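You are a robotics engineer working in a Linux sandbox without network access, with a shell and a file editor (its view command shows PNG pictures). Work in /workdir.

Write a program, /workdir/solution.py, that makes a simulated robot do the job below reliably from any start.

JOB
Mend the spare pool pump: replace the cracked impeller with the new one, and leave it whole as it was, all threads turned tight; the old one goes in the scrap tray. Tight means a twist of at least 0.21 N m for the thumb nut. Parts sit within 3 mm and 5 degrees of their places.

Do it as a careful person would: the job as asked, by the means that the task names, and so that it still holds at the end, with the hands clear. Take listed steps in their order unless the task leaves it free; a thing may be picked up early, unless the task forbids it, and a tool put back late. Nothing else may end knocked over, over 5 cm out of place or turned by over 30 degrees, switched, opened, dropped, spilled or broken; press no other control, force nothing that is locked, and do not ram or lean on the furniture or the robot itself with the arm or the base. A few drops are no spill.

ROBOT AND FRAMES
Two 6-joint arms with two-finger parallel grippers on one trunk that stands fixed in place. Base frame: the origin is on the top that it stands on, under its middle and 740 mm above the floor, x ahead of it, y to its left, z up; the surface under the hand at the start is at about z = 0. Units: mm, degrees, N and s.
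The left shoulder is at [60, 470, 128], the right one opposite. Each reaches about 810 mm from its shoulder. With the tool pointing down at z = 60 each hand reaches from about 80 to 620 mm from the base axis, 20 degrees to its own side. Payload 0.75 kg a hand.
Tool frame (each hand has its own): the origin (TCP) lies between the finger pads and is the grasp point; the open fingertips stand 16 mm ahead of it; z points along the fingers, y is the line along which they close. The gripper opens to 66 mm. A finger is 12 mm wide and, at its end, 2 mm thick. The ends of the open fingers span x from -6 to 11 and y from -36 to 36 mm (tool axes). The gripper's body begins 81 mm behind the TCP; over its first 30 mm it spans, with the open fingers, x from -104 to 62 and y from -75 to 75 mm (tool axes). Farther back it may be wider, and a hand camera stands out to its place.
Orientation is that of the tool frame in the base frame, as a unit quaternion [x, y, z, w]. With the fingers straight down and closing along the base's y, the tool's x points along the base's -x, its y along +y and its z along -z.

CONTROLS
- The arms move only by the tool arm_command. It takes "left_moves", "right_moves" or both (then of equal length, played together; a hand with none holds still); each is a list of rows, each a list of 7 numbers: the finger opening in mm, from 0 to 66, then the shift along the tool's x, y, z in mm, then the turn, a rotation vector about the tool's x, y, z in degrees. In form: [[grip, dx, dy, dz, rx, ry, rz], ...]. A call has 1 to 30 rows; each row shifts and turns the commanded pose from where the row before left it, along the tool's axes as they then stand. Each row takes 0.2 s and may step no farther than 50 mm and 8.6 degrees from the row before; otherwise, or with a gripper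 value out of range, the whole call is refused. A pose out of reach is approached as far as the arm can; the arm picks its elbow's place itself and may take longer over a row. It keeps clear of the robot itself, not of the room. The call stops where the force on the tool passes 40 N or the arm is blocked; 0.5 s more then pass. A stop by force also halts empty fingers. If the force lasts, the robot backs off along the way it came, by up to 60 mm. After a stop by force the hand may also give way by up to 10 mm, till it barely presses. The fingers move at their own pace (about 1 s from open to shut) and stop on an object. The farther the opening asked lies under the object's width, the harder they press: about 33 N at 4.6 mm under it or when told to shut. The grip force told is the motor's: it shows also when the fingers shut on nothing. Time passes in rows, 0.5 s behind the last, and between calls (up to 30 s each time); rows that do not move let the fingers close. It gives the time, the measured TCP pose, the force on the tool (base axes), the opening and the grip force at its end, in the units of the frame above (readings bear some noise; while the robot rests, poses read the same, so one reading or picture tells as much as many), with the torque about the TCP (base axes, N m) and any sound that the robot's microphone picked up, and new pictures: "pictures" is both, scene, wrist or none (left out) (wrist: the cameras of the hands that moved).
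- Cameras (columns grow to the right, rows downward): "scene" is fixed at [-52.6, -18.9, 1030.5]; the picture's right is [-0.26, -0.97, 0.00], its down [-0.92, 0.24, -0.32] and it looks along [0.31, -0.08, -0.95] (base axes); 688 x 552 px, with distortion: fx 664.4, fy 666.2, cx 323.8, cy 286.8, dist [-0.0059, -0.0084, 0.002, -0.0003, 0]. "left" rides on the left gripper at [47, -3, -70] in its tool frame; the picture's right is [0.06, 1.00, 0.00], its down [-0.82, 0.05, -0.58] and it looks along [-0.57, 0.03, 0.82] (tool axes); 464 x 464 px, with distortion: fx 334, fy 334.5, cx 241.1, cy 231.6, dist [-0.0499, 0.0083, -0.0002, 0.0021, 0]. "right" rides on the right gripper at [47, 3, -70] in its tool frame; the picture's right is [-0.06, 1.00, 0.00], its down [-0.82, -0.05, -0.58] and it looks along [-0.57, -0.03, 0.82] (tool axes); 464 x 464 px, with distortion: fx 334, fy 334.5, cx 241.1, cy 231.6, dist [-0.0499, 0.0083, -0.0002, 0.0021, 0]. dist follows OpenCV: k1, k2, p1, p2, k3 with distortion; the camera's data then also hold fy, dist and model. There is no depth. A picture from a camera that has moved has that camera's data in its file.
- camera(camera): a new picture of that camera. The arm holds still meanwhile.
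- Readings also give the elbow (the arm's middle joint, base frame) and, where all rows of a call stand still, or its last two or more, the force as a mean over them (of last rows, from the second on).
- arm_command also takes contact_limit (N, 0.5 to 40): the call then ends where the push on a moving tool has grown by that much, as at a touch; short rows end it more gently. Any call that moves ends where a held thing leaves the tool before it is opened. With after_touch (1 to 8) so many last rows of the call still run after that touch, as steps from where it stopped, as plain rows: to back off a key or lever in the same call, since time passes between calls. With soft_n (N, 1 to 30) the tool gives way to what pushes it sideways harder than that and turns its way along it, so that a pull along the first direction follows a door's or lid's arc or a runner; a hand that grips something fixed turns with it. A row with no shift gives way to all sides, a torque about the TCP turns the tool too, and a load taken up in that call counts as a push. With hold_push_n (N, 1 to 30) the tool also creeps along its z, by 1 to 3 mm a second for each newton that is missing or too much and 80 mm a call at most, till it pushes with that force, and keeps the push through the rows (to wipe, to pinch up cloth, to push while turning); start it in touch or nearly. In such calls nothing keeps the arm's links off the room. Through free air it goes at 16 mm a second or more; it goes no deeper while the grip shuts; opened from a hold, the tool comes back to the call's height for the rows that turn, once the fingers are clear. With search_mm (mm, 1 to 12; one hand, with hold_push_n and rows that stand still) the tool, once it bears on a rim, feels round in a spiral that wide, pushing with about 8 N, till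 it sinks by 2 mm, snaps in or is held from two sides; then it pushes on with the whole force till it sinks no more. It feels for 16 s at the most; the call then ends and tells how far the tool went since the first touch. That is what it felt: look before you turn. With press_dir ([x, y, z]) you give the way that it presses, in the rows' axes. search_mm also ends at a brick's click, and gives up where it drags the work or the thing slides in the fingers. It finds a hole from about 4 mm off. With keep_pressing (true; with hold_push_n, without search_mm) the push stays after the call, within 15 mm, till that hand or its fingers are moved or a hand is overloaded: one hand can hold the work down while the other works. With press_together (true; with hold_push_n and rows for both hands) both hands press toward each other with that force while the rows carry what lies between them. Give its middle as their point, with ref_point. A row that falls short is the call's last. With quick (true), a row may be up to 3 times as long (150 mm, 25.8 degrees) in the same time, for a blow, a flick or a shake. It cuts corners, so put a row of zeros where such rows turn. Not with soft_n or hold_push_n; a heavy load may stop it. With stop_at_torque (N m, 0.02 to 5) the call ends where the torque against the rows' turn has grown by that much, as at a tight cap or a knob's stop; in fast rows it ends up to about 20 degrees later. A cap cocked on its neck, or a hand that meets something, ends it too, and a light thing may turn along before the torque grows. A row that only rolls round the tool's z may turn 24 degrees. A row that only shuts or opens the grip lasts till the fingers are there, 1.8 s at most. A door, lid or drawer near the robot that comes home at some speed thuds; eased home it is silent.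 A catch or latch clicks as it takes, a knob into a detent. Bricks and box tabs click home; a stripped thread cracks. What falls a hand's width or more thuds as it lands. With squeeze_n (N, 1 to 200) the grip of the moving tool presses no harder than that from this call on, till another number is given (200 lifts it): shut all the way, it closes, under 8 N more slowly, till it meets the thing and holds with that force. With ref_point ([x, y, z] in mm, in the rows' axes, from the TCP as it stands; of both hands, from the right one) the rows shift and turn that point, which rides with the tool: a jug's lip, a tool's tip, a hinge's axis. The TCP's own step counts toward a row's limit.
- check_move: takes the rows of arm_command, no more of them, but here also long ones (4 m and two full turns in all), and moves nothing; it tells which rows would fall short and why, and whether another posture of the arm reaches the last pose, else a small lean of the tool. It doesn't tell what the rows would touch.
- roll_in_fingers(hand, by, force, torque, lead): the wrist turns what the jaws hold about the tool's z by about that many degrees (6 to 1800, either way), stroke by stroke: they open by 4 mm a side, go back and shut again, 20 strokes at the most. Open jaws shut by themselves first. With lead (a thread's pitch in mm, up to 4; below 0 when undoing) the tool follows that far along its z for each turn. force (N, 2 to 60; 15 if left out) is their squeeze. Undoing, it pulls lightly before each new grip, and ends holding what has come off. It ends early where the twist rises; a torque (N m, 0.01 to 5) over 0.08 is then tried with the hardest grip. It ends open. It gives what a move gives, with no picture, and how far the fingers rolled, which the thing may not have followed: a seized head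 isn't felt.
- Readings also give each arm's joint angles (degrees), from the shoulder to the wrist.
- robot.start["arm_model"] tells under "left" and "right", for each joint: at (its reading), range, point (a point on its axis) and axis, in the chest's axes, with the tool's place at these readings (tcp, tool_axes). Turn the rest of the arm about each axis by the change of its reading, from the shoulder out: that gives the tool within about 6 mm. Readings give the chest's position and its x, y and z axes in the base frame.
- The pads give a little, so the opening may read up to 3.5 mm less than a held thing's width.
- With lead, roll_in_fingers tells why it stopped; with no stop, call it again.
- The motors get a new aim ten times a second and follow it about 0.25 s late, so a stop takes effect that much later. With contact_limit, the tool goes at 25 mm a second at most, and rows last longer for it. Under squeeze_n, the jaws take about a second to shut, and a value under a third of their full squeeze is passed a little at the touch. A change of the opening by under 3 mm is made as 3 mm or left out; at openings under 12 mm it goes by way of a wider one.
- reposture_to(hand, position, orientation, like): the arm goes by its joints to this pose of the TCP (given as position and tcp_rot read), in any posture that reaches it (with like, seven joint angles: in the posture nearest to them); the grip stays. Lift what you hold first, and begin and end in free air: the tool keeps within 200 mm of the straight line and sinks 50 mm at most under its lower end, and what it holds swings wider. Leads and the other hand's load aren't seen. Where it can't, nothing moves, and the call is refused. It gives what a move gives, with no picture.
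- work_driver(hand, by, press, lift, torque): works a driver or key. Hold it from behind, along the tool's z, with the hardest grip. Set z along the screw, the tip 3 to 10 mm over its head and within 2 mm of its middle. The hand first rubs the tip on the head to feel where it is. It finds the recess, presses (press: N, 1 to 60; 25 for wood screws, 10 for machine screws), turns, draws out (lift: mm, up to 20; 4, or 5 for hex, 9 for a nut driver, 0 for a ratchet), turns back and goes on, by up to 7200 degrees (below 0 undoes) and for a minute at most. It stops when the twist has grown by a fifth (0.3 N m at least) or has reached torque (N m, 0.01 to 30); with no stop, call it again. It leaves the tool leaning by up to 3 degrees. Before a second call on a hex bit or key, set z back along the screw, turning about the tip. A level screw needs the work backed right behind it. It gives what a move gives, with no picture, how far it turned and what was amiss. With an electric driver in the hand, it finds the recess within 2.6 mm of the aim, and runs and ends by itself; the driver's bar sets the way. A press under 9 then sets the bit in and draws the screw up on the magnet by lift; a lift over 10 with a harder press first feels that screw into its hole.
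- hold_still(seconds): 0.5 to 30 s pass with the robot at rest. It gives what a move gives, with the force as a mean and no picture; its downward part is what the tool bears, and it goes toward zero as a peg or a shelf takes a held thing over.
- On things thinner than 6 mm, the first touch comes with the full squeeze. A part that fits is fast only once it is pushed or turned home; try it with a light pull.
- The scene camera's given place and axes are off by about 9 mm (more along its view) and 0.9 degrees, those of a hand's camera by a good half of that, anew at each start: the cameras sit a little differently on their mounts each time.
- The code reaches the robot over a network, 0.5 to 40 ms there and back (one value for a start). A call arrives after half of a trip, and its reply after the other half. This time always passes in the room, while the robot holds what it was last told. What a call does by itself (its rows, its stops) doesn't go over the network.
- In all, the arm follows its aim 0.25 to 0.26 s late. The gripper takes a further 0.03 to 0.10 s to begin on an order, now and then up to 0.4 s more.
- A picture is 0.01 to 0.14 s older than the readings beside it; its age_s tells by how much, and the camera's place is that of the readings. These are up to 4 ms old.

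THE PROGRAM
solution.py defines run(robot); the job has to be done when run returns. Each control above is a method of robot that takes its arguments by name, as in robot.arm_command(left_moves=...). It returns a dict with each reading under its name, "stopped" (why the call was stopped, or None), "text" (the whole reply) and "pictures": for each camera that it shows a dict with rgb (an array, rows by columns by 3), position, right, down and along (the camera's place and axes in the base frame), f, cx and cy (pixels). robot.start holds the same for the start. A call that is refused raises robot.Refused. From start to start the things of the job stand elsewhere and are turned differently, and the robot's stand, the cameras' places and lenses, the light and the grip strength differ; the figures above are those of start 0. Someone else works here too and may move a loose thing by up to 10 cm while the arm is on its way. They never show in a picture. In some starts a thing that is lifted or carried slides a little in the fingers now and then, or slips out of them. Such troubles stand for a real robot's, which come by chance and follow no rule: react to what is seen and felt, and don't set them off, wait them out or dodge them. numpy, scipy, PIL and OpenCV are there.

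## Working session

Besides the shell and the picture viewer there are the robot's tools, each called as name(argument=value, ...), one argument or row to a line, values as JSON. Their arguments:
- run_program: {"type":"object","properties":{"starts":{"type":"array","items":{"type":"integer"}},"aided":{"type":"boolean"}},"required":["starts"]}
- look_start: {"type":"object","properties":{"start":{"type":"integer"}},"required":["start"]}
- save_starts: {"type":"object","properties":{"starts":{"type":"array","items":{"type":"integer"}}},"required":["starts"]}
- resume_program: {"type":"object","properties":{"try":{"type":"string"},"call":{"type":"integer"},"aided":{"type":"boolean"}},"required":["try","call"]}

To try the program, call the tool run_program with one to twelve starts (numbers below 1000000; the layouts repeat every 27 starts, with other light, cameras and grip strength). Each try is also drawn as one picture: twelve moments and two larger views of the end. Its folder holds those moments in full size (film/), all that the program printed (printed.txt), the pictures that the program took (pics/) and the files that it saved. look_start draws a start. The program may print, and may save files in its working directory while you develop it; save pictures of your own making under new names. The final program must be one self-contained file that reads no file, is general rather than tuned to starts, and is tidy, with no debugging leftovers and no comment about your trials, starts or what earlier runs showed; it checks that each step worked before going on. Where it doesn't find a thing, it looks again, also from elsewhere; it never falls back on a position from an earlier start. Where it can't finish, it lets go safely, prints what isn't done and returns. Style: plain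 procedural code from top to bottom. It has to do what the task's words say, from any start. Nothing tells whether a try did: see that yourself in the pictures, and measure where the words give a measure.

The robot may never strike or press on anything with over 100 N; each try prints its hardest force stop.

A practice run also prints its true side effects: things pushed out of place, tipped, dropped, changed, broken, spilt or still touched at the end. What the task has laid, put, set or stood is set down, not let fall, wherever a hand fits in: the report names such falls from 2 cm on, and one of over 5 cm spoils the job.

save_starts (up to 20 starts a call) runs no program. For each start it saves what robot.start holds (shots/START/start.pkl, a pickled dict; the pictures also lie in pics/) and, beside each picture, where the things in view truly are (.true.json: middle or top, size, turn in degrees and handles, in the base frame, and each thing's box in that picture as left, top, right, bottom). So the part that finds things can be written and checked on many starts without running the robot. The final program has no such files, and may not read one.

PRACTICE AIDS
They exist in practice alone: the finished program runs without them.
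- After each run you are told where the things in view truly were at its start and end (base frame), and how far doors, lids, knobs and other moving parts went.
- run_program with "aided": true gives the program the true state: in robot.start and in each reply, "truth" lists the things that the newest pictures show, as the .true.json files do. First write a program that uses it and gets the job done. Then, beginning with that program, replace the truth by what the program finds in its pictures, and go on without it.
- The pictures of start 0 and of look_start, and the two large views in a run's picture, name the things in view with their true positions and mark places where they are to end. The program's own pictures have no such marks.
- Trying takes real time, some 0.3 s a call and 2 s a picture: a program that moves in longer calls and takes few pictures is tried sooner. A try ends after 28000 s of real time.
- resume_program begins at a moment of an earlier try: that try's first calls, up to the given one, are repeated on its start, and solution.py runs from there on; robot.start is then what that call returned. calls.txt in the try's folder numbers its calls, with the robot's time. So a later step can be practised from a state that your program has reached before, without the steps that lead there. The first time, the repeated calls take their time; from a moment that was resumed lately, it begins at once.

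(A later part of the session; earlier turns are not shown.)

```bash
cd /workdir; cat runs/025_start0/notes.txt | cut -c1-200 | tail -n +301
```

```text
[380 723s]   lower [282.48 110.35 273.09] [-0.14 -0.66  0.43] [7.1, -11.0, 4.2]
[381 724s]   lower [282.4  110.79 269.37] [-0.22 -0.22  0.11] [6.5, -12.3, 3.1]
[382 725s]   lower [282.53 110.22 265.67] [-0.1  -0.79 -0.19] [5.9, -11.3, 3.1]
[383 726s]   lower [282.15 110.33 262.86] [-0.48 -0.68  0.41] [7.4, -10.3, 3.1]
[384 726s]   lower [282.36 110.26 259.56] [-0.27 -0.75  0.52] [5.8, -9.1, 2.4]
[385 727s]   lower [282.38 110.08 256.16] [-0.25 -0.93  0.52] [7.5, -9.9, 2.2]
[386 728s]   lower [282.39 110.1  252.38] [-0.23 -0.91  0.15] [5.7, -10.4, 1.9]
[387 729s]   lower [282.12 110.62 249.09] [-0.51 -0.39  0.26] [7.0, -10.4, 2.2]
[388 730s]   lower [282.04 110.54 246.3 ] [-0.59 -0.47  0.88] [8.3, -11.4, 2.9]
[389 731s]   lower [281.95 110.44 244.3 ] [-0.68 -0.56  2.29] [5.7, -10.0, 2.3]
[390 732s]   lower [282.05 110.57 239.2 ] [-0.57 -0.44  0.59] [7.2, -10.6, 1.7]
[391 733s]   lower [281.96 110.48 236.9 ] [-0.67 -0.53  1.69] [5.9, -10.2, 1.6]
[392 734s]   lower [281.96 110.4  233.09] [-0.67 -0.61  1.29] [6.2, -10.2, 1.5]
[393 735s]   lower [281.96 110.21 229.39] [-0.66 -0.8   1.  ] [6.8, -10.6, 1.9]
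[394 736s]   lower [282.06 110.23 225.99] [-0.56 -0.78  1.  ] [6.5, -11.7, 2.0]
[395 737s]   lower [282.06 110.34 223.59] [-0.57 -0.67  2.01] [7.6, -11.5, 1.5]
[396 738s]   lower [281.96 110.55 220.29] [-0.67 -0.46  2.11] [6.3, -9.3, 1.0]
[397 739s]   lower [282.06 110.06 217.49] [-0.57 -0.95  2.72] [5.1, -8.0, 1.5]
[398 740s]   lower [282.06 110.37 215.38] [-0.57 -0.64  4.01] [5.5, -8.5, 5.0]
[399 740s]   lower [281.95 110.37 215.34] [-0.68 -0.64  7.38] [5.3, -7.7, 6.4]
[399 740s] probe housing 0 foot 138.69 [-0.68 -0.64  7.38] TRUE [263.0, 106.0] z[138.0, 225.0] yaw -91.0 tilt 0
[403 745s] sight housing score 0.46 q 0.83 [280.65 114.35 138.01] 0.92 [ 0.2  -0.06] moved [ 0.07  0.48 -3.45] TRUE [264.0, 107.0] z[138.0, 224.0] yaw -90.0 tilt 0
[403 745s] FITTED housing True [-0.26  0.65 -0.47] 0.04 [ 0.2  -0.06]
[403 745s] CHECKPOINT s11
[403 745s] PICK left first nut 0.23
[405 749s] sight first nut score 0.87 q 0.91 [428.29 230.88  -0.5 ] 52.98 [ 0. -0.] moved [-0.04  0.18 -0.33] TRUE [427.0, 221.0] z[0.0, 19.0] yaw -59.0 tilt 0
[406 750s] settle 0 [0.12 0.16 1.79] [-0.31 -0.55  0.2 ] [ 0.09 -0.05 -0.63  0.01  0.47 -0.04]
[408 752s] sight first nut score 0.84 q 0.93 [428.43 230.57  -0.06] 52.98 [ 0. -0.] moved [ 0.13 -0.32  0.43] TRUE [427.0, 221.0] z[0.0, 19.0] yaw -59.0 tilt 0
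[408 752s] settle 0 [ 1.09 -0.21  2.05] [-0.04 -0.43  0.01] [ 0.04  0.12 -0.53  0.18  0.47 -0.17]
[409 754s] settle 1 [-2.01  1.15 -1.13] [ 0.35  0.55 -0.1 ] [ 0.05  0.07 -0.57  0.17  0.28 -0.13]
[410 754s] settle 2 [ 2.07 -1.69  2.11] [-0.25 -0.29  0.13] [ 0.05  0.07 -0.37  0.15  0.24 -0.18]
[411 755s] settle 3 [ 0.15 -0.29 -0.18] [-0.08  0.06 -0.47] [ 0.07  0.05 -0.35  0.11  0.24  0.04]
[412 756s] closed first nut 28.60 [-0.39  0.51 -0.18] 33.20
[413 758s] lifted 28.60 [-0.5   0.44 -2.42] [-0.1, -0.6, -5.0]
[414 759s] hold first nut score 0.67 q 0.92 [0.88 0.49 6.47] d [ 0.98  0.49 -0.53] [-0.01  0.41 -0.  ] at [427.38 231.67  10.57] 52.60 TRUE [426.0, 222.0] z[10.0, 30.0] yaw -59.0 tilt 0
[416 766s] hold first nut score 0.58 q 0.92 [0.41 0.35 6.17] d [-0.52 -0.16 -0.31] [ 0.08 -0.21 -0.  ] at [234.25 157.62 214.84] 165.10 TRUE [232.0, 151.0] z[214.0, 234.0] yaw 54.0 tilt 1
[417 767s] settle 0 [-0.66 -0.91 -0.41] [-0.03  0.05 -0.06] [-0.02 -0.01 -0.33  0.07  0.28 -0.01]
[418 768s] settle 1 [-0.96 -0.52 -0.31] [-0.03  0.05 -0.14] [-0.08 -0.01 -0.36  0.05  0.31 -0.01]
[419 768s] settle 2 [0.   0.82 0.19] [ 0.06  0.14 -0.21] [-0.03  0.01 -0.37  0.01  0.25  0.12]
[420 770s] settle 3 [0.42 0.41 0.72] [-0.03 -0.12  0.36] [-0.02  0.04 -0.35  0.04  0.23 -0.  ]
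[421 770s] settle 4 [ 0.12 -0.99 -1.41] [ 0.14  0.22 -0.22] [-0.01 -0.09 -0.31 -0.01  0.22  0.09]
[422 771s]   lower [234.78 156.77 223.86] [ 0.01 -0.81  1.85] [2.4, -2.4, 9.8]
[423 772s]   lower [234.57 157.17 223.64] [-0.2  -0.41  4.38] [2.3, -2.2, 11.8]
[424 773s]   lower [234.48 157.26 223.34] [-0.29 -0.31  6.83] [1.4, 1.1, 14.5]
[424 773s] probe first nut 0 foot 202.17 [-0.29 -0.31  6.83] TRUE [232.0, 150.0] z[202.0, 221.0] yaw 53.0 tilt 0
[426 775s] settle 0 [-0.28  0.41  0.66] [ 0.39 -0.02 -0.04] [-0.1  -0.18 -0.12  0.13 -0.11  0.03]
[427 776s] settle 1 [ 0.89 -0.76  1.48] [-0.49 -0.28 -0.22] [-0.07 -0.11 -0.09  0.13  0.01  0.14]
[428 777s] settle 2 [ 0.47 -0.05 -1.41] [0.06 0.14 0.26] [-0.03 -0.17 -0.13  0.1   0.06  0.08]
[429 778s] settle 3 [-0.01  0.64  1.21] [0.22 0.14 0.29] [-0.   -0.19 -0.01  0.09 -0.14 -0.01]
[430 779s] settle 4 [-0.01 -0.07  0.97] [-0.34 -0.12  0.27] [ 0.01 -0.1  -0.04  0.07 -0.06 -0.1 ]
[431 780s]   lower [235.64 158.1  225.32] [-0.2  -0.4   0.93] [4.1, -5.6, 2.6]
[432 781s]   lower [235.73 158.31 223.32] [-0.11 -0.19  1.68] [3.6, -5.0, 5.8]
[433 782s]   lower [234.35 158.58 221.1 ] [-1.49  0.08  2.21] [1.9, -2.8, 3.1]
[434 783s]   lower [234.24 158.79 219.19] [-1.6   0.29  3.06] [0.2, -1.1, 7.6]
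[434 783s] probe first nut 1 foot 198.03 [-1.6   0.29  3.06] TRUE [232.0, 152.0] z[198.0, 217.0] yaw 54.0 tilt 0
[436 792s] start 0 197.10 [-0.41 -0.08  2.07] 0.14 TRUE [232.0, 152.0] z[197.0, 216.0] yaw 113.0 tilt 0
[437 793s]   pull 0.15
[442 803s] sight first nut score 0.86 q 0.90 [234.36 158.23 197.58] -134.98 [ 0. -0.] moved [0.54 0.19 0.47] TRUE [232.0, 152.0] z[197.0, 216.0] yaw 113.0 tilt 0
[443 803s] settle 0 [-1.32 -0.17 -0.31] [ 0.08 -0.05 -0.13] [-0.16 -0.05 -0.14  0.13 -0.04 -0.18]
[445 806s] sight first nut score 0.88 q 0.94 [234.49 158.44 197.26] -134.98 [-0. -0.] moved [ 0.14  0.21 -0.32] TRUE [232.0, 152.0] z[197.0, 216.0] yaw 113.0 tilt 0
[445 806s] settle 0 [ 1.13 -0.32 -0.06] [-0.26  0.03 -0.08] [ 0.02 -0.05 -0.19  0.02  0.16  0.06]
[446 807s] settle 1 [ 0.74  1.16 -0.18] [ 0.25  0.01 -0.07] [ 0.07 -0.06 -0.2   0.06  0.08  0.14]
[447 808s] settle 2 [-0.34  0.14 -0.52] [-0.01  0.02 -0.08] [ 0.06 -0.02 -0.26  0.05  0.12  0.16]
[447 808s] RUN DOWN first nut [0.2  0.26 5.26]
[448 811s]   regrip 28.20 [-0.22 -0.21 -0.32]
[449 815s]   down 196.35 -164.00 0.12 28.20 TRUE [232.0, 152.0] z[196.0, 215.0] yaw 146.0 tilt 0
[450 820s]   regrip 27.90 [-0.   -0.43  0.34]
[451 823s]   down 195.44 -164.00 0.09 27.90 TRUE [232.0, 152.0] z[195.0, 214.0] yaw 179.0 tilt 0
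[452 828s]   regrip 27.90 [-0.02 -0.21  0.63]
[453 832s]   down 194.53 -164.00 0.11 27.90 TRUE [232.0, 152.0] z[194.0, 213.0] yaw -150.0 tilt 0
[454 837s]   regrip 28.20 [ 0.46 -0.9   0.7 ]
[455 840s]   down 193.62 -164.00 0.08 28.20 TRUE [232.0, 152.0] z[194.0, 213.0] yaw -117.0 tilt 0
[456 845s]   regrip 28.20 [ 0.37 -0.8   0.73]
[457 846s]   down 193.55 140.57 0.09 28.20 TRUE [232.0, 152.0] z[193.0, 212.0] yaw -141.0 tilt 0
[458 847s]   down 193.49 117.14 0.09 28.20 TRUE [232.0, 152.0] z[193.0, 212.0] yaw -164.0 tilt 0
[459 848s]   down 193.42 93.71 0.08 28.20 TRUE [232.0, 152.0] z[193.0, 212.0] yaw 172.0 tilt 0
[460 848s]   down 193.36 70.29 0.11 28.20 TRUE [232.0, 152.0] z[193.0, 212.0] yaw 149.0 tilt 0
[461 849s]   down 193.29 46.86 0.14 28.20 TRUE [232.0, 152.0] z[193.0, 212.0] yaw 126.0 tilt 0
[462 850s]   down 193.23 23.43 0.12 28.20 TRUE [232.0, 152.0] z[193.0, 212.0] yaw 102.0 tilt 0
[463 851s]   down 193.16 0.00 0.10 28.20 TRUE [232.0, 152.0] z[193.0, 212.0] yaw 79.0 tilt 0
[464 851s]   down 193.10 -23.43 0.11 28.20 TRUE [232.0, 152.0] z[193.0, 212.0] yaw 55.0 tilt 0
[465 852s]   down 193.03 -46.86 0.13 28.20 TRUE [232.0, 152.0] z[193.0, 212.0] yaw 32.0 tilt 0
[466 853s]   down 192.97 -70.29 0.14 28.20 TRUE [232.0, 152.0] z[193.0, 212.0] yaw 8.0 tilt 0
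[467 854s]   down 192.90 -93.71 0.10 28.20 TRUE [232.0, 152.0] z[193.0, 212.0] yaw -15.0 tilt 0
[468 854s]   down 192.84 -117.14 0.09 28.20 TRUE [232.0, 152.0] z[193.0, 212.0] yaw -39.0 tilt 0
[469 855s]   down 192.77 -140.57 0.09 28.20 TRUE [232.0, 152.0] z[193.0, 212.0] yaw -62.0 tilt 0
[470 856s]   down 192.71 -164.00 0.09 28.20 TRUE [232.0, 152.0] z[193.0, 212.0] yaw -85.0 tilt 0
[471 861s]   regrip 28.40 [ 0.37 -0.7   0.75]
[472 862s]   down 192.64 140.57 0.13 28.40 TRUE [232.0, 152.0] z[193.0, 212.0] yaw -109.0 tilt 0
[473 862s]   down 192.58 117.14 0.12 28.40 TRUE [232.0, 152.0] z[192.0, 212.0] yaw -133.0 tilt 0
[474 863s]   down 192.51 93.71 0.06 28.40 TRUE [232.0, 152.0] z[192.0, 211.0] yaw -156.0 tilt 0
[475 864s]   down 192.45 70.29 0.11 28.40 TRUE [232.0, 152.0] z[192.0, 211.0] yaw -180.0 tilt 0
[476 865s]   down 192.38 46.86 0.10 28.40 TRUE [232.0, 152.0] z[192.0, 211.0] yaw 157.0 tilt 0
[477 866s]   down 192.32 23.43 0.09 28.40 TRUE [232.0, 152.0] z[192.0, 211.0] yaw 134.0 tilt 0
[478 866s]   down 192.25 0.00 0.12 28.40 TRUE [232.0, 152.0] z[192.0, 211.0] yaw 110.0 tilt 0
[479 867s]   down 192.19 -23.43 0.11 28.40 TRUE [232.0, 152.0] z[192.0, 211.0] yaw 87.0 tilt 0
[480 868s]   down 192.12 -46.86 0.13 28.40 TRUE [232.0, 152.0] z[192.0, 211.0] yaw 63.0 tilt 0
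[481 868s]   down 192.06 -70.29 0.60 28.40 TRUE [232.0, 152.0] z[192.0, 211.0] yaw 41.0 tilt 0
[482 873s]   regrip 28.40 [ 0.34 -0.26  0.65]
[483 874s]   tight 24 0.53 28.20 [ 0.31 -0.15  0.64] TRUE [232.0, 152.0] z[192.0, 211.0] yaw 39.0 tilt 0
[484 875s]   tight 16 0.61 28.20 [ 0.24 -0.29  0.62] TRUE [232.0, 152.0] z[192.0, 211.0] yaw 34.0 tilt 0
[485 876s]   tight 8 0.55 28.60 [ 0.1  -0.17  0.59] TRUE [232.0, 152.0] z[192.0, 211.0] yaw 29.0 tilt 0
[486 876s]   tight 0 0.41 28.80 [ 0.53 -0.92  0.61] TRUE [232.0, 152.0] z[192.0, 211.0] yaw 29.0 tilt 0
[487 877s]   tight -8 0.26 28.60 [ 0.19 -0.83  0.51] TRUE [232.0, 152.0] z[192.0, 211.0] yaw 29.0 tilt 0
[488 878s]   tight -16 0.47 28.40 [ 0.18 -0.91  0.53] TRUE [232.0, 152.0] z[192.0, 211.0] yaw 29.0 tilt 0
[489 879s]   tight -24 0.52 28.60 [ 0.16 -0.83  0.61] TRUE [232.0, 152.0] z[192.0, 211.0] yaw 29.0 tilt 0
[490 880s]   tight -32 0.41 28.80 [0.06 0.07 0.82] TRUE [232.0, 152.0] z[192.0, 211.0] yaw 29.0 tilt 0
[491 883s]   regrip 28.80 [ 0.25 -0.57  0.16]
[492 884s]   tight 24 0.33 28.60 [ 0.03 -0.47  0.16] TRUE [232.0, 152.0] z[192.0, 211.0] yaw 28.0 tilt 0
[493 885s]   tight 16 0.30 28.40 [ 0.33 -0.28  0.01] TRUE [232.0, 152.0] z[192.0, 211.0] yaw 28.0 tilt 0
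[494 886s]   tight 8 0.57 28.60 [ 1.   -1.27 -0.1 ] TRUE [232.0, 152.0] z[192.0, 211.0] yaw 28.0 tilt 0
[495 886s]   tight 0 0.46 28.80 [ 0.91 -1.21  0.08] TRUE [232.0, 152.0] z[192.0, 211.0] yaw 28.0 tilt 0
[496 887s]   tight -8 0.25 28.60 [ 0.19 -0.83  0.12] TRUE [232.0, 152.0] z[192.0, 211.0] yaw 28.0 tilt 0
[497 888s]   tight -16 0.41 28.20 [ 0.47 -2.   -0.1 ] TRUE [232.0, 152.0] z[192.0, 211.0] yaw 28.0 tilt 0
[498 888s]   tight -24 0.66 28.40 [ 0.48 -3.86  0.18] TRUE [232.0, 152.0] z[192.0, 211.0] yaw 28.0 tilt 0
[499 889s]   tight -32 0.43 28.60 [ 0.18 -5.88  0.31] TRUE [232.0, 152.0] z[192.0, 211.0] yaw 27.0 tilt 0
[501 892s] CHECKPOINT s12
[501 892s] PICK left third nut 0.00
[503 897s] sight third nut score 0.86 q 0.88 [319.89 309.65  -0.39] 24.98 [ 0. -0.] moved [ 0.17 -0.04 -0.16] TRUE [320.0, 301.0] z[0.0, 19.0] yaw -104.0 tilt 0
[504 897s] settle 0 [-0.91  0.35 -1.76] [0.28 0.32 0.32] [ 0.   -0.24 -0.29  0.12  0.06 -0.15]
[506 900s] sight third nut score 0.84 q 0.97 [319.93 309.41  -0.28] 24.98 [0. 0.] moved [ 0.04 -0.24  0.1 ] TRUE [320.0, 301.0] z[0.0, 19.0] yaw -104.0 tilt 0
[506 900s] settle 0 [0.9  0.54 0.4 ] [ 0.05  0.11 -0.02] [ 0.11 -0.3  -0.11  0.1  -0.13 -0.02]
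[507 900s] settle 1 [0.17 0.4  1.16] [-0.26 -0.17  0.08] [ 0.18 -0.17 -0.17  0.04 -0.09  0.06]
[508 902s] closed third nut 28.20 [ 0.72 -0.75  0.8 ] 33.30
[509 903s] lifted 28.20 [ 0.33 -0.72  1.15] [0.8, 1.1, -5.2]
[510 904s] hold third nut score 0.57 q 0.93 [0.95 0.29 8.62] d [1.33 0.32 1.61] [-0.11  1.44  0.  ] at [319.7  309.84  12.7 ] 25.44 TRUE [320.0, 302.0] z[12.0, 32.0] yaw -104.0 tilt 0
[512 911s] hold third nut score 0.69 q 0.94 [0.56 0.16 7.9 ] d [-0.36 -0.19 -0.72] [ 0.23  0.13 -0.  ] at [326.61  67.07 215.13] 150.27 TRUE [322.0, 59.0] z[213.0, 233.0] yaw 21.0 tilt 1
[513 912s] settle 0 [-1.59 -2.01 -0.45] [-0.37  0.13 -0.16] [ 0.07 -0.15 -0.26 -0.19  0.15  0.01]
[514 913s] settle 1 [-0.36  1.29  3.27] [ 0.13 -0.14 -0.12] [ 0.05 -0.11 -0.09 -0.11 -0.08  0.07]
[515 914s] settle 2 [-0.02 -0.48 -1.3 ] [-0.19 -0.01 -0.17] [ 0.07 -0.05 -0.29 -0.15  0.12  0.13]
[516 915s] settle 3 [0.05 0.81 0.65] [0.13 0.02 0.02] [ 0.08 -0.04 -0.26 -0.13  0.04  0.14]
[517 916s] settle 4 [ 0.87 -0.16 -1.18] [-0.18 -0.17 -0.01] [ 0.09  0.   -0.45 -0.11  0.26  0.16]
[518 916s]   lower [327.95  68.42 225.84] [-0.18 -0.39  1.85] [7.4, -11.5, 6.6]
[519 917s]   lower [327.76  68.54 225.59] [-0.37 -0.28  4.35] [5.3, -9.0, 5.5]
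[520 918s]   lower [327.58  69.17 224.59] [-0.55  0.35  6.1 ] [4.9, -8.0, 5.1]
[520 918s] probe third nut 0 foot 201.68 [-0.55  0.35  6.1 ] TRUE [323.0, 61.0] z[200.0, 219.0] yaw 21.0 tilt 1
[522 920s] settle 0 [-0.84 -0.29  1.52] [-0.19 -0.18  0.34] [ 0.01  0.16 -0.5  -0.08  0.34 -0.16]
[523 921s] settle 1 [-0.09 -0.22  0.37] [ 0.44  0.21 -0.1 ] [-0.01 -0.06 -0.1  -0.07 -0.03 -0.13]
[524 922s]   lower [328.4   68.5  225.74] [ 0.02 -0.27  0.2 ] [6.8, -10.2, 5.6]
[525 923s]   lower [328.13  68.63 225.51] [-0.24 -0.14  2.73] [6.6, -11.4, 8.0]
[526 924s]   lower [328.04  68.64 225.39] [-0.33 -0.12  5.35] [6.9, -10.6, 8.1]
[526 924s] probe third nut 1 foot 202.48 [-0.33 -0.12  5.35] TRUE [324.0, 60.0] z[201.0, 221.0] yaw 20.0 tilt 1
[528 926s] settle 0 [0.24 0.21 0.3 ] [-0.19  0.   -0.16] [ 0.04  0.04 -0.23 -0.14  0.1   0.02]
[529 927s]   lower [327.82  69.94 226.29] [-0.28 -0.29  0.82] [7.7, -12.6, 6.7]
[530 928s]   lower [327.65  70.07 226.16] [-0.45 -0.16  3.45] [5.9, -11.8, 7.4]
[531 929s]   lower [327.47  70.08 226.04] [-0.63 -0.14  6.08] [4.9, -10.8, 9.0]
[531 929s] probe third nut 2 foot 203.13 [-0.63 -0.14  6.08] TRUE [323.0, 62.0] z[202.0, 221.0] yaw 20.0 tilt 0
[533 931s] settle 0 [ 0.56  0.49 -0.53] [ 0.21 -0.07  0.16] [ 0.05 -0.01 -0.21 -0.02  0.05 -0.06]
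[534 932s] settle 1 [ 0.36  0.38 -0.43] [ 0.21 -0.07  0.16] [ 0.04 -0.04 -0.21  0.05  0.   -0.11]
[535 933s] settle 2 [-0.14  0.08 -0.28] [ 0.04  0.09 -0.16] [ 0.05 -0.06 -0.21  0.03 -0.01 -0.04]
[536 934s]   lower [327.06  69.03 223.26] [ 0.54 -1.07 -1.63] [8.9, -12.9, 5.0]
[537 934s]   lower [327.18  68.85 222.33] [ 0.65 -1.25  0.2 ] [9.8, -12.5, 6.9]
[538 935s]   lower [327.1   68.98 222.29] [ 0.57 -1.13  2.9 ] [9.6, -12.2, 7.4]
[539 936s]   lower [327.11  68.99 222.16] [ 0.59 -1.11  5.53] [8.7, -12.8, 8.6]
[539 936s] probe third nut 3 foot 199.26 [ 0.59 -1.11  5.53] TRUE [323.0, 61.0] z[198.0, 217.0] yaw 19.0 tilt 0
[541 946s] start 0 198.26 [-0.14 -0.23  2.  ] 0.07 TRUE [323.0, 61.0] z[197.0, 216.0] yaw 79.0 tilt 0
[542 947s]   pull 0.08
[547 956s] sight third nut score 0.79 q 0.92 [327.38  68.56 197.57] -149.77 [ 0. -0.] moved [ 0.27  0.21 -0.86] TRUE [323.0, 61.0] z[197.0, 216.0] yaw 79.0 tilt 0
[548 957s] settle 0 [-1.   -0.97 -0.43] [-0.14 -0.11 -0.08] [-0.07  0.05 -0.45  0.04  0.24 -0.1 ]
[550 960s] sight third nut score 0.87 q 0.95 [327.29  68.7  197.57] -149.77 [ 0. -0.] moved [-0.09  0.14 -0.  ] TRUE [323.0, 61.0] z[197.0, 216.0] yaw 79.0 tilt 0
[550 960s] settle 0 [ 1.1  -0.25 -0.56] [ 0.01  0.05 -0.17] [ 0.01 -0.08 -0.31  0.01  0.21  0.09]
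< truncated lines 162-218 >
... 0.] moved [-0.09  0.09 -0.08] TRUE [381.0, 271.0] z[0.0, 19.0] yaw -161.0 tilt 0
[608 1049s] settle 0 [ 0.89  0.5  -1.17] [0.28 0.07 0.35] [ 0.05 -0.28 -0.14  0.21  0.13 -0.2 ]
[610 1051s] sight second nut score 0.85 q 0.92 [381.04 280.93  -0.17] -6.15 [-0. -0.] moved [ 0.24  0.32 -0.02] TRUE [381.0, 271.0] z[0.0, 19.0] yaw -161.0 tilt 0
[610 1051s] settle 0 [-0.7  -0.76  1.63] [-0.2  -0.05 -0.33] [ 0.04 -0.08 -0.18  0.08  0.07  0.09]
[611 1052s] settle 1 [-0.27  0.12 -0.1 ] [ 0.13 -0.08  0.24] [ 0.01 -0.07 -0.21  0.16  0.09 -0.08]
[612 1053s] closed second nut 28.80 [0.4  0.09 0.  ] 32.60
[613 1055s] lifted 28.80 [0.45 0.52 0.48] [-0.3, 0.1, -4.8]
[614 1055s] hold second nut score 0.68 q 0.96 [0.88 0.38 6.79] d [ 1.08  0.32 -0.21] [ 0.26  0.73 -0.  ] at [380.63 282.19  13.31] -5.57 TRUE [381.0, 273.0] z[13.0, 32.0] yaw -161.0 tilt 0
[616 1062s] hold second nut score 0.65 q 0.95 [0.52 0.18 6.04] d [-0.36 -0.22 -0.76] [ 0.04  0.04 -0.  ] at [324.53 160.24 215.04] 104.68 TRUE [322.0, 152.0] z[214.0, 234.0] yaw -51.0 tilt 1
[617 1063s] settle 0 [-0.33 -0.34  2.13] [-0.07 -0.08 -0.31] [-0.05 -0.04  0.03  0.17 -0.11  0.08]
[618 1064s] settle 1 [-0.23 -0.02 -1.54] [ 0.09 -0.08  0.32] [-0.08 -0.03 -0.1   0.21  0.   -0.08]
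[619 1065s] settle 2 [-0.14 -1.43  0.76] [-0.41  0.04 -0.24] [-0.08 -0.04 -0.04  0.09  0.05  0.01]
[620 1066s] settle 3 [-0.35  0.28  0.91] [-0.02  0.18 -0.22] [-0.06 -0.04  0.03  0.03 -0.05  0.12]
[621 1067s] settle 4 [0.14 0.08 0.81] [-0.09  0.08  0.09] [-0.03 -0.04  0.09 -0.01 -0.11  0.11]
[622 1068s]   lower [326.16 159.97 226.07] [ 0.41 -0.4   1.97] [3.0, -3.0, 2.7]
[623 1069s]   lower [325.86 160.58 223.07] [0.11 0.21 1.72] [5.6, -6.9, 5.0]
[624 1070s]   lower [325.25 160.19 219.92] [-0.5  -0.18  1.32] [5.7, -7.5, 5.1]
[625 1071s]   lower [325.25 160.29 219.92] [-0.5  -0.08  4.07] [4.0, -4.7, 2.7]
[625 1071s] probe second nut 0 foot 198.88 [-0.5  -0.08  4.07] TRUE [323.0, 152.0] z[198.0, 217.0] yaw -50.0 tilt 0
[627 1080s] start 0 197.82 [-0.64 -0.24  1.94] 0.11 TRUE [323.0, 152.0] z[197.0, 216.0] yaw 10.0 tilt 0
[628 1081s]   pull 0.12
[633 1090s] sight second nut score 0.83 q 0.89 [325.57 160.01 197.22] 165.06 [ 0. -0.] moved [ 0.74  0.52 -0.71] TRUE [323.0, 152.0] z[197.0, 216.0] yaw 10.0 tilt 0
[634 1091s] settle 0 [ 1.08  0.71 -1.08] [-0.03 -0.23  0.07] [ 0.05  0.04 -0.17  0.1   0.18  0.15]
[636 1094s] sight second nut score 0.82 q 0.94 [325.65 159.58 197.28] 165.06 [0. 0.] moved [ 0.07 -0.42  0.06] TRUE [323.0, 152.0] z[197.0, 216.0] yaw 10.0 tilt 0
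[636 1094s] settle 0 [0.2  0.71 0.45] [ 0.07 -0.04  0.05] [ 0.06  0.03 -0.08  0.15  0.09  0.13]
[636 1094s] RUN DOWN second nut [ 0.17 -0.23  5.28]
[637 1097s]   regrip 27.90 [ 0.28 -0.52  0.12]
[638 1100s]   down 196.37 -164.00 0.11 27.90 TRUE [323.0, 152.0] z[196.0, 215.0] yaw 43.0 tilt 0
[639 1106s]   regrip 28.20 [-0.04  0.29 -0.18]
[640 1109s]   down 195.45 -164.00 0.09 28.20 TRUE [323.0, 152.0] z[195.0, 214.0] yaw 74.0 tilt 0
[641 1114s]   regrip 28.20 [ 0.38 -1.02 -0.56]
[642 1118s]   down 194.54 -164.00 0.10 28.20 TRUE [323.0, 152.0] z[194.0, 213.0] yaw 105.0 tilt 0
[643 1123s]   regrip 28.80 [ 0.17 -0.81 -1.65]
[644 1126s]   down 193.63 -164.00 0.08 28.80 TRUE [323.0, 152.0] z[194.0, 213.0] yaw 142.0 tilt 0
[645 1131s]   regrip 28.80 [-0.34  0.59 -1.6 ]
[646 1132s]   down 193.57 140.57 0.10 28.80 TRUE [323.0, 152.0] z[193.0, 212.0] yaw 119.0 tilt 0
[647 1133s]   down 193.50 117.14 0.10 28.80 TRUE [323.0, 152.0] z[193.0, 212.0] yaw 96.0 tilt 0
[648 1133s]   down 193.44 93.71 0.10 28.80 TRUE [323.0, 152.0] z[193.0, 212.0] yaw 73.0 tilt 0
[649 1134s]   down 193.37 70.29 0.10 28.80 TRUE [323.0, 152.0] z[193.0, 212.0] yaw 49.0 tilt 0
[650 1135s]   down 193.31 46.86 0.09 28.80 TRUE [323.0, 152.0] z[193.0, 212.0] yaw 26.0 tilt 0
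[651 1136s]   down 193.24 23.43 0.11 28.80 TRUE [323.0, 152.0] z[193.0, 212.0] yaw 2.0 tilt 0
[652 1136s]   down 193.18 0.00 0.09 28.80 TRUE [323.0, 152.0] z[193.0, 212.0] yaw -21.0 tilt 0
[653 1137s]   down 193.11 -23.43 0.09 28.80 TRUE [323.0, 152.0] z[193.0, 212.0] yaw -45.0 tilt 0
[654 1138s]   down 193.05 -46.86 0.11 28.80 TRUE [323.0, 152.0] z[193.0, 212.0] yaw -68.0 tilt 0
[655 1138s]   down 192.98 -70.29 0.12 28.80 TRUE [323.0, 152.0] z[193.0, 212.0] yaw -91.0 tilt 0
[656 1139s]   down 192.92 -93.71 0.10 28.80 TRUE [323.0, 152.0] z[193.0, 212.0] yaw -115.0 tilt 0
[657 1140s]   down 192.85 -117.14 0.07 28.80 TRUE [323.0, 152.0] z[193.0, 212.0] yaw -139.0 tilt 0
[658 1141s]   down 192.79 -140.57 0.11 28.80 TRUE [323.0, 152.0] z[193.0, 212.0] yaw -162.0 tilt 0
[659 1142s]   down 192.72 -164.00 0.12 28.80 TRUE [323.0, 152.0] z[193.0, 212.0] yaw 175.0 tilt 0
[660 1146s]   regrip 28.80 [-0.14 -0.11 -1.21]
[661 1147s]   down 192.66 140.57 0.09 28.80 TRUE [323.0, 152.0] z[193.0, 212.0] yaw 151.0 tilt 0
[662 1148s]   down 192.59 117.14 0.12 28.80 TRUE [323.0, 152.0] z[192.0, 212.0] yaw 128.0 tilt 0
[663 1149s]   down 192.53 93.71 0.10 28.80 TRUE [323.0, 152.0] z[192.0, 211.0] yaw 105.0 tilt 0
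[664 1150s]   down 192.46 70.29 0.11 28.80 TRUE [323.0, 152.0] z[192.0, 211.0] yaw 81.0 tilt 0
[665 1150s]   down 192.40 46.86 0.08 28.80 TRUE [323.0, 152.0] z[192.0, 211.0] yaw 58.0 tilt 0
[666 1151s]   down 192.33 23.43 0.09 28.80 TRUE [323.0, 152.0] z[192.0, 211.0] yaw 34.0 tilt 0
[667 1152s]   down 192.27 0.00 0.06 28.80 TRUE [323.0, 152.0] z[192.0, 211.0] yaw 11.0 tilt 0
[668 1153s]   down 192.20 -23.43 0.11 28.80 TRUE [323.0, 152.0] z[192.0, 211.0] yaw -13.0 tilt 0
[669 1154s]   down 192.14 -46.86 0.12 28.80 TRUE [323.0, 152.0] z[192.0, 211.0] yaw -36.0 tilt 0
[670 1154s]   down 192.07 -70.29 0.32 28.80 TRUE [323.0, 152.0] z[192.0, 211.0] yaw -59.0 tilt 0
[671 1159s]   regrip 28.40 [-0.8  -0.04 -1.48]
[672 1160s]   tight 24 0.37 28.40 [-0.72  0.12 -1.5 ] TRUE [323.0, 152.0] z[192.0, 211.0] yaw -67.0 tilt 0
[673 1160s]   tight 16 0.51 28.40 [-0.77  0.23 -1.68] TRUE [323.0, 152.0] z[192.0, 211.0] yaw -74.0 tilt 0
[674 1161s]   tight 8 0.61 28.40 [-0.68  0.32 -1.72] TRUE [323.0, 152.0] z[192.0, 211.0] yaw -81.0 tilt 0
[675 1162s]   tight 0 0.46 28.80 [ 0.16  0.07 -1.62] TRUE [323.0, 152.0] z[192.0, 211.0] yaw -82.0 tilt 0
[676 1163s]   tight -8 0.31 28.80 [ 0.08  0.15 -1.51] TRUE [323.0, 152.0] z[192.0, 211.0] yaw -82.0 tilt 0
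[677 1163s]   tight -16 0.24 28.40 [ 0.03 -0.44 -1.41] TRUE [323.0, 152.0] z[192.0, 211.0] yaw -83.0 tilt 0
[678 1164s]   tight -24 0.56 28.60 [-0.01 -0.57 -1.43] TRUE [323.0, 152.0] z[192.0, 211.0] yaw -83.0 tilt 0
[679 1165s]   tight -32 0.45 28.80 [-0.03 -0.27 -1.42] TRUE [323.0, 152.0] z[192.0, 211.0] yaw -83.0 tilt 0
[680 1168s]   regrip 28.60 [-0.12 -0.03 -1.58]
[681 1169s]   tight 24 0.36 28.80 [-0.63  0.02 -1.61] TRUE [323.0, 152.0] z[192.0, 211.0] yaw -83.0 tilt 0
[682 1170s]   tight 16 0.13 28.40 [-0.38  0.04 -1.49] TRUE [323.0, 152.0] z[192.0, 211.0] yaw -83.0 tilt 0
[683 1171s]   tight 8 0.57 28.40 [-0.08  0.03 -1.41] TRUE [323.0, 152.0] z[192.0, 211.0] yaw -83.0 tilt 0
[684 1172s]   tight 0 0.55 28.80 [-0.13  0.06 -1.42] TRUE [323.0, 152.0] z[192.0, 211.0] yaw -84.0 tilt 0
[685 1172s]   tight -8 0.32 28.80 [-0.4   0.03 -1.48] TRUE [323.0, 152.0] z[192.0, 211.0] yaw -84.0 tilt 0
[686 1173s]   tight -16 0.26 28.40 [ 0.03 -0.34 -1.69] TRUE [323.0, 152.0] z[192.0, 211.0] yaw -84.0 tilt 0
[687 1174s]   tight -24 0.57 28.40 [ 0.18 -0.47 -1.73] TRUE [323.0, 152.0] z[192.0, 211.0] yaw -84.0 tilt 0
[688 1174s]   tight -32 0.45 28.80 [ 0.07  0.34 -1.62] TRUE [323.0, 152.0] z[192.0, 211.0] yaw -84.0 tilt 0
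[690 1177s] CHECKPOINT s14
[690 1177s] PICK left fourth nut 0.17
[692 1182s] sight fourth nut score 0.87 q 0.93 [249.61 310.75  -0.29] 51.06 [0. 0.] moved [ 0.4  -0.14  0.05] TRUE [250.0, 304.0] z[0.0, 19.0] yaw -65.0 tilt 0
[693 1183s] settle 0 [-1.46 -0.07 -2.22] [0.21 0.39 0.25] [-0.05 -0.25 -0.17  0.07  0.15 -0.11]
[694 1184s] settle 1 [-0.09  0.69  1.83] [-0.16 -0.01 -0.42] [ 0.03 -0.08 -0.17  0.01  0.03  0.18]
[696 1186s] sight fourth nut score 0.87 q 0.92 [249.63 310.96  -0.07] 51.06 [ 0. -0.] moved [0.03 0.21 0.21] TRUE [250.0, 304.0] z[0.0, 19.0] yaw -65.0 tilt 0
[696 1186s] settle 0 [ 0.02  0.59 -1.1 ] [ 0.18 -0.05  0.21] [ 0.04 -0.16 -0.25  0.18  0.13 -0.07]
[697 1187s] closed fourth nut 27.90 [-0.79  0.   -0.99] 32.70
[698 1189s] lifted 27.90 [ 0.17 -0.62  1.02] [-0.2, 0.9, -5.4]
[699 1189s] hold fourth nut score 0.68 q 0.96 [-0.95  0.24  5.15] d [-0.92  0.17 -1.85] [ 0.28  0.09 -0.  ] at [250.97 310.65  13.8 ] 51.39 TRUE [251.0, 304.0] z[14.0, 33.0] yaw -66.0 tilt 1
[701 1196s] hold fourth nut score 0.59 q 0.92 [-1.39  0.17  4.97] d [-0.51 -0.1  -0.18] [ 0.09 -0.26  0.  ] at [235.25  67.42 214.14] 154.53 TRUE [231.0, 61.0] z[213.0, 233.0] yaw 38.0 tilt 0
[702 1197s] settle 0 [-1.26 -0.89  0.44] [-0.3   0.12 -0.12] [-0.03 -0.09 -0.29  0.01  0.26 -0.06]
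[703 1198s] settle 1 [-0.5   0.64  0.05] [ 0.2   0.45 -0.27] [ 0.02 -0.13 -0.22 -0.12  0.09  0.08]
[704 1199s] settle 2 [ 1.23 -0.17  0.76] [-0.08 -0.45  0.37] [ 0.01 -0.12 -0.18  0.03  0.14 -0.07]
[705 1200s] settle 3 [-0.87  0.21  0.68] [ 0.02  0.12 -0.11] [ 0.01 -0.11 -0.16 -0.01  0.07 -0.05]
[706 1201s] settle 4 [-0.37 -0.28  0.59] [-0.14 -0.04 -0.12] [-0.01 -0.08 -0.16 -0.02  0.1  -0.02]
[707 1202s]   lower [236.29  65.65 223.66] [0.69 0.33 0.85] [4.7, -11.6, 3.6]
[708 1203s]   lower [236.19  66.06 220.58] [0.6  0.73 0.53] [3.7, -11.0, 3.8]
[709 1204s]   lower [235.99  66.07 218.56] [0.4  0.75 1.25] [4.1, -10.9, 3.6]
[710 1204s]   lower [235.9   66.18 218.44] [0.31 0.85 3.89] [3.9, -8.8, 4.0]
[710 1204s] probe fourth nut 0 foot 198.46 [0.31 0.85 3.89] TRUE [232.0, 61.0] z[198.0, 217.0] yaw 38.0 tilt 0
[712 1214s] start 0 197.33 [-0.36  0.05  1.86] 0.10 TRUE [232.0, 61.0] z[197.0, 216.0] yaw 98.0 tilt 0
[713 1215s]   pull 0.12
[718 1225s] sight fourth nut score 0.86 q 0.97 [236.12  67.02 197.16] -145.37 [ 0. -0.] moved [ 0.7  -0.04 -0.33] TRUE [232.0, 61.0] z[197.0, 216.0] yaw 98.0 tilt 0
[719 1225s] settle 0 [ 0.23 -0.2  -1.35] [ 0.19 -0.13 -0.31] [-0.07 -0.16 -0.23  0.13  0.16  0.16]
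[721 1228s] sight fourth nut score 0.85 q 0.89 [236.33  67.07 197.25] -145.37 [ 0. -0.] moved [0.21 0.05 0.09] TRUE [232.0, 61.0] z[197.0, 216.0] yaw 98.0 tilt 0
[721 1228s] settle 0 [-0.53 -0.52  0.26] [-0.19  0.07  0.05] [-0.07 -0.13 -0.22  0.03  0.23  0.13]
[721 1228s] RUN DOWN fourth nut [0.41 0.08 5.25]
[722 1231s]   regrip 28.80 [-0.22  0.96  0.42]
[723 1235s]   down 196.34 -164.00 0.09 28.80 TRUE [232.0, 61.0] z[196.0, 215.0] yaw 131.0 tilt 0
[724 1239s]   regrip 28.60 [ 0.28 -0.24  0.82]
[725 1243s]   down 195.43 -164.00 0.11 28.60 TRUE [232.0, 61.0] z[195.0, 214.0] yaw 165.0 tilt 0
[726 1247s]   regrip 28.20 [-0.1  -0.65  0.53]
[727 1251s]   down 194.52 -164.00 0.12 28.20 TRUE [232.0, 61.0] z[194.0, 213.0] yaw -159.0 tilt 0
[728 1256s]   regrip 27.90 [-0.11 -0.33  0.41]
[729 1259s]   down 193.61 -164.00 0.11 27.90 TRUE [232.0, 61.0] z[194.0, 213.0] yaw -126.0 tilt 0
[730 1264s]   regrip 27.90 [-0.01  0.17  0.95]
[731 1265s]   down 193.54 140.57 0.11 27.90 TRUE [232.0, 61.0] z[193.0, 212.0] yaw -149.0 tilt 0
[732 1266s]   down 193.48 117.14 0.11 27.90 TRUE [232.0, 61.0] z[193.0, 212.0] yaw -173.0 tilt 0
[733 1266s]   down 193.41 93.71 0.10 27.90 TRUE [232.0, 61.0] z[193.0, 212.0] yaw 164.0 tilt 0
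[734 1267s]   down 193.35 70.29 0.13 27.90 TRUE [232.0, 61.0] z[193.0, 212.0] yaw 141.0 tilt 0
[735 1268s]   down 193.28 46.86 0.10 27.90 TRUE [232.0, 61.0] z[193.0, 212.0] yaw 117.0 tilt 0
[736 1268s]   down 193.22 23.43 0.07 27.90 TRUE [232.0, 61.0] z[193.0, 212.0] yaw 93.0 tilt 0
[737 1269s]   down 193.15 0.00 0.10 27.90 TRUE [232.0, 61.0] z[193.0, 212.0] yaw 70.0 tilt 0
[738 1270s]   down 193.09 -23.43 0.12 27.90 TRUE [232.0, 61.0] z[193.0, 212.0] yaw 47.0 tilt 0
[739 1271s]   down 193.02 -46.86 0.11 27.90 TRUE [232.0, 61.0] z[193.0, 212.0] yaw 23.0 tilt 0
[740 1271s]   down 192.96 -70.29 0.06 27.90 TRUE [232.0, 61.0] z[193.0, 212.0] yaw 0.0 tilt 0
[741 1272s]   down 192.89 -93.71 0.08 27.90 TRUE [232.0, 61.0] z[193.0, 212.0] yaw -24.0 tilt 0
[742 1273s]   down 192.83 -117.14 0.13 27.90 TRUE [232.0, 61.0] z[193.0, 212.0] yaw -47.0 tilt 0
[743 1274s]   down 192.76 -140.57 0.08 27.90 TRUE [232.0, 61.0] z[193.0, 212.0] yaw -70.0 tilt 0
[744 1275s]   down 192.70 -164.00 0.12 27.90 TRUE [232.0, 61.0] z[193.0, 212.0] yaw -95.0 tilt 0
[745 1279s]   regrip 28.40 [ 0.09 -0.72 -0.76]
[746 1280s]   down 192.63 140.57 0.08 28.40 TRUE [232.0, 61.0] z[193.0, 212.0] yaw -115.0 tilt 0
[747 1281s]   down 192.57 117.14 0.07 28.40 TRUE [232.0, 61.0] z[193.0, 212.0] yaw -139.0 tilt 0
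[748 1281s]   down 192.50 93.71 0.06 28.40 TRUE [232.0, 61.0] z[192.0, 211.0] yaw -162.0 tilt 0
[749 1282s]   down 192.44 70.29 0.11 28.40 TRUE [232.0, 61.0] z[192.0, 211.0] yaw 174.0 tilt 0
[750 1283s]   down 192.37 46.86 0.07 28.40 TRUE [232.0, 61.0] z[192.0, 211.0] yaw 151.0 tilt 0
[751 1284s]   down 192.31 23.43 0.11 28.40 TRUE [232.0, 61.0] z[192.0, 211.0] yaw 127.0 tilt 0
[752 1284s]   down 192.24 0.00 0.11 28.40 TRUE [232.0, 61.0] z[192.0, 211.0] yaw 104.0 tilt 0
[753 1285s]   down 192.18 -23.43 0.10 28.20 TRUE [232.0, 61.0] z[192.0, 211.0] yaw 81.0 tilt 0
[754 1286s]   down 192.11 -46.86 0.10 28.20 TRUE [232.0, 61.0] z[192.0, 211.0] yaw 57.0 tilt 0
[755 1287s]   down 192.05 -70.29 0.25 28.20 TRUE [232.0, 61.0] z[192.0, 211.0] yaw 34.0 tilt 0
[756 1291s]   regrip 28.40 [-0.33  0.29  0.34]
[757 1292s]   tight 24 0.27 28.40 [-0.22  0.37  0.33] TRUE [232.0, 61.0] z[192.0, 211.0] yaw 29.0 tilt 0
[758 1292s]   tight 16 0.37 28.20 [-0.16 -0.01  0.45] TRUE [232.0, 61.0] z[192.0, 211.0] yaw 23.0 tilt 0
[759 1293s]   tight 8 0.46 28.20 [ 0.14 -0.24  0.44] TRUE [232.0, 61.0] z[192.0, 211.0] yaw 17.0 tilt 0
[760 1294s]   tight 0 0.55 28.20 [0.08 0.18 0.25] TRUE [232.0, 61.0] z[192.0, 211.0] yaw 11.0 tilt 0
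[761 1295s]   tight -8 0.64 28.40 [0.14 0.24 0.33] TRUE [232.0, 61.0] z[192.0, 211.0] yaw 5.0 tilt 0
[762 1296s]   tight -16 0.47 28.80 [ 0.24 -0.68  0.44] TRUE [232.0, 61.0] z[192.0, 211.0] yaw 4.0 tilt 0
[763 1296s]   tight -24 0.34 28.80 [0.22 0.36 0.32] TRUE [232.0, 61.0] z[192.0, 211.0] yaw 4.0 tilt 0
[764 1297s]   tight -32 0.32 28.40 [0.41 0.61 0.33] TRUE [232.0, 61.0] z[192.0, 211.0] yaw 4.0 tilt 0
[765 1301s]   regrip 28.40 [-0.04 -0.1   0.11]
[766 1302s]   tight 24 0.51 28.20 [ 0.07 -0.13  0.11] TRUE [232.0, 61.0] z[192.0, 211.0] yaw 4.0 tilt 0
[767 1302s]   tight 16 0.54 28.60 [0.13 0.1  0.4 ] TRUE [232.0, 61.0] z[192.0, 211.0] yaw 4.0 tilt 0
[768 1303s]   tight 8 0.38 28.80 [0.04 0.17 0.43] TRUE [232.0, 61.0] z[192.0, 211.0] yaw 4.0 tilt 0
[769 1304s]   tight 0 0.15 28.40 [-0.12  0.48  0.14] TRUE [232.0, 61.0] z[192.0, 211.0] yaw 3.0 tilt 0
[770 1305s]   tight -8 0.58 28.20 [0.15 0.03 0.34] TRUE [232.0, 61.0] z[192.0, 211.0] yaw 3.0 tilt 0
[771 1306s]   tight -16 0.49 28.60 [ 0.23 -0.57  0.31] TRUE [232.0, 61.0] z[192.0, 211.0] yaw 3.0 tilt 0
[772 1306s]   tight -24 0.33 28.80 [0.12 0.66 0.32] TRUE [232.0, 61.0] z[192.0, 211.0] yaw 3.0 tilt 0
[773 1307s]   tight -32 0.26 28.40 [0.21 1.12 0.33] TRUE [232.0, 61.0] z[192.0, 211.0] yaw 3.0 tilt 0
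```

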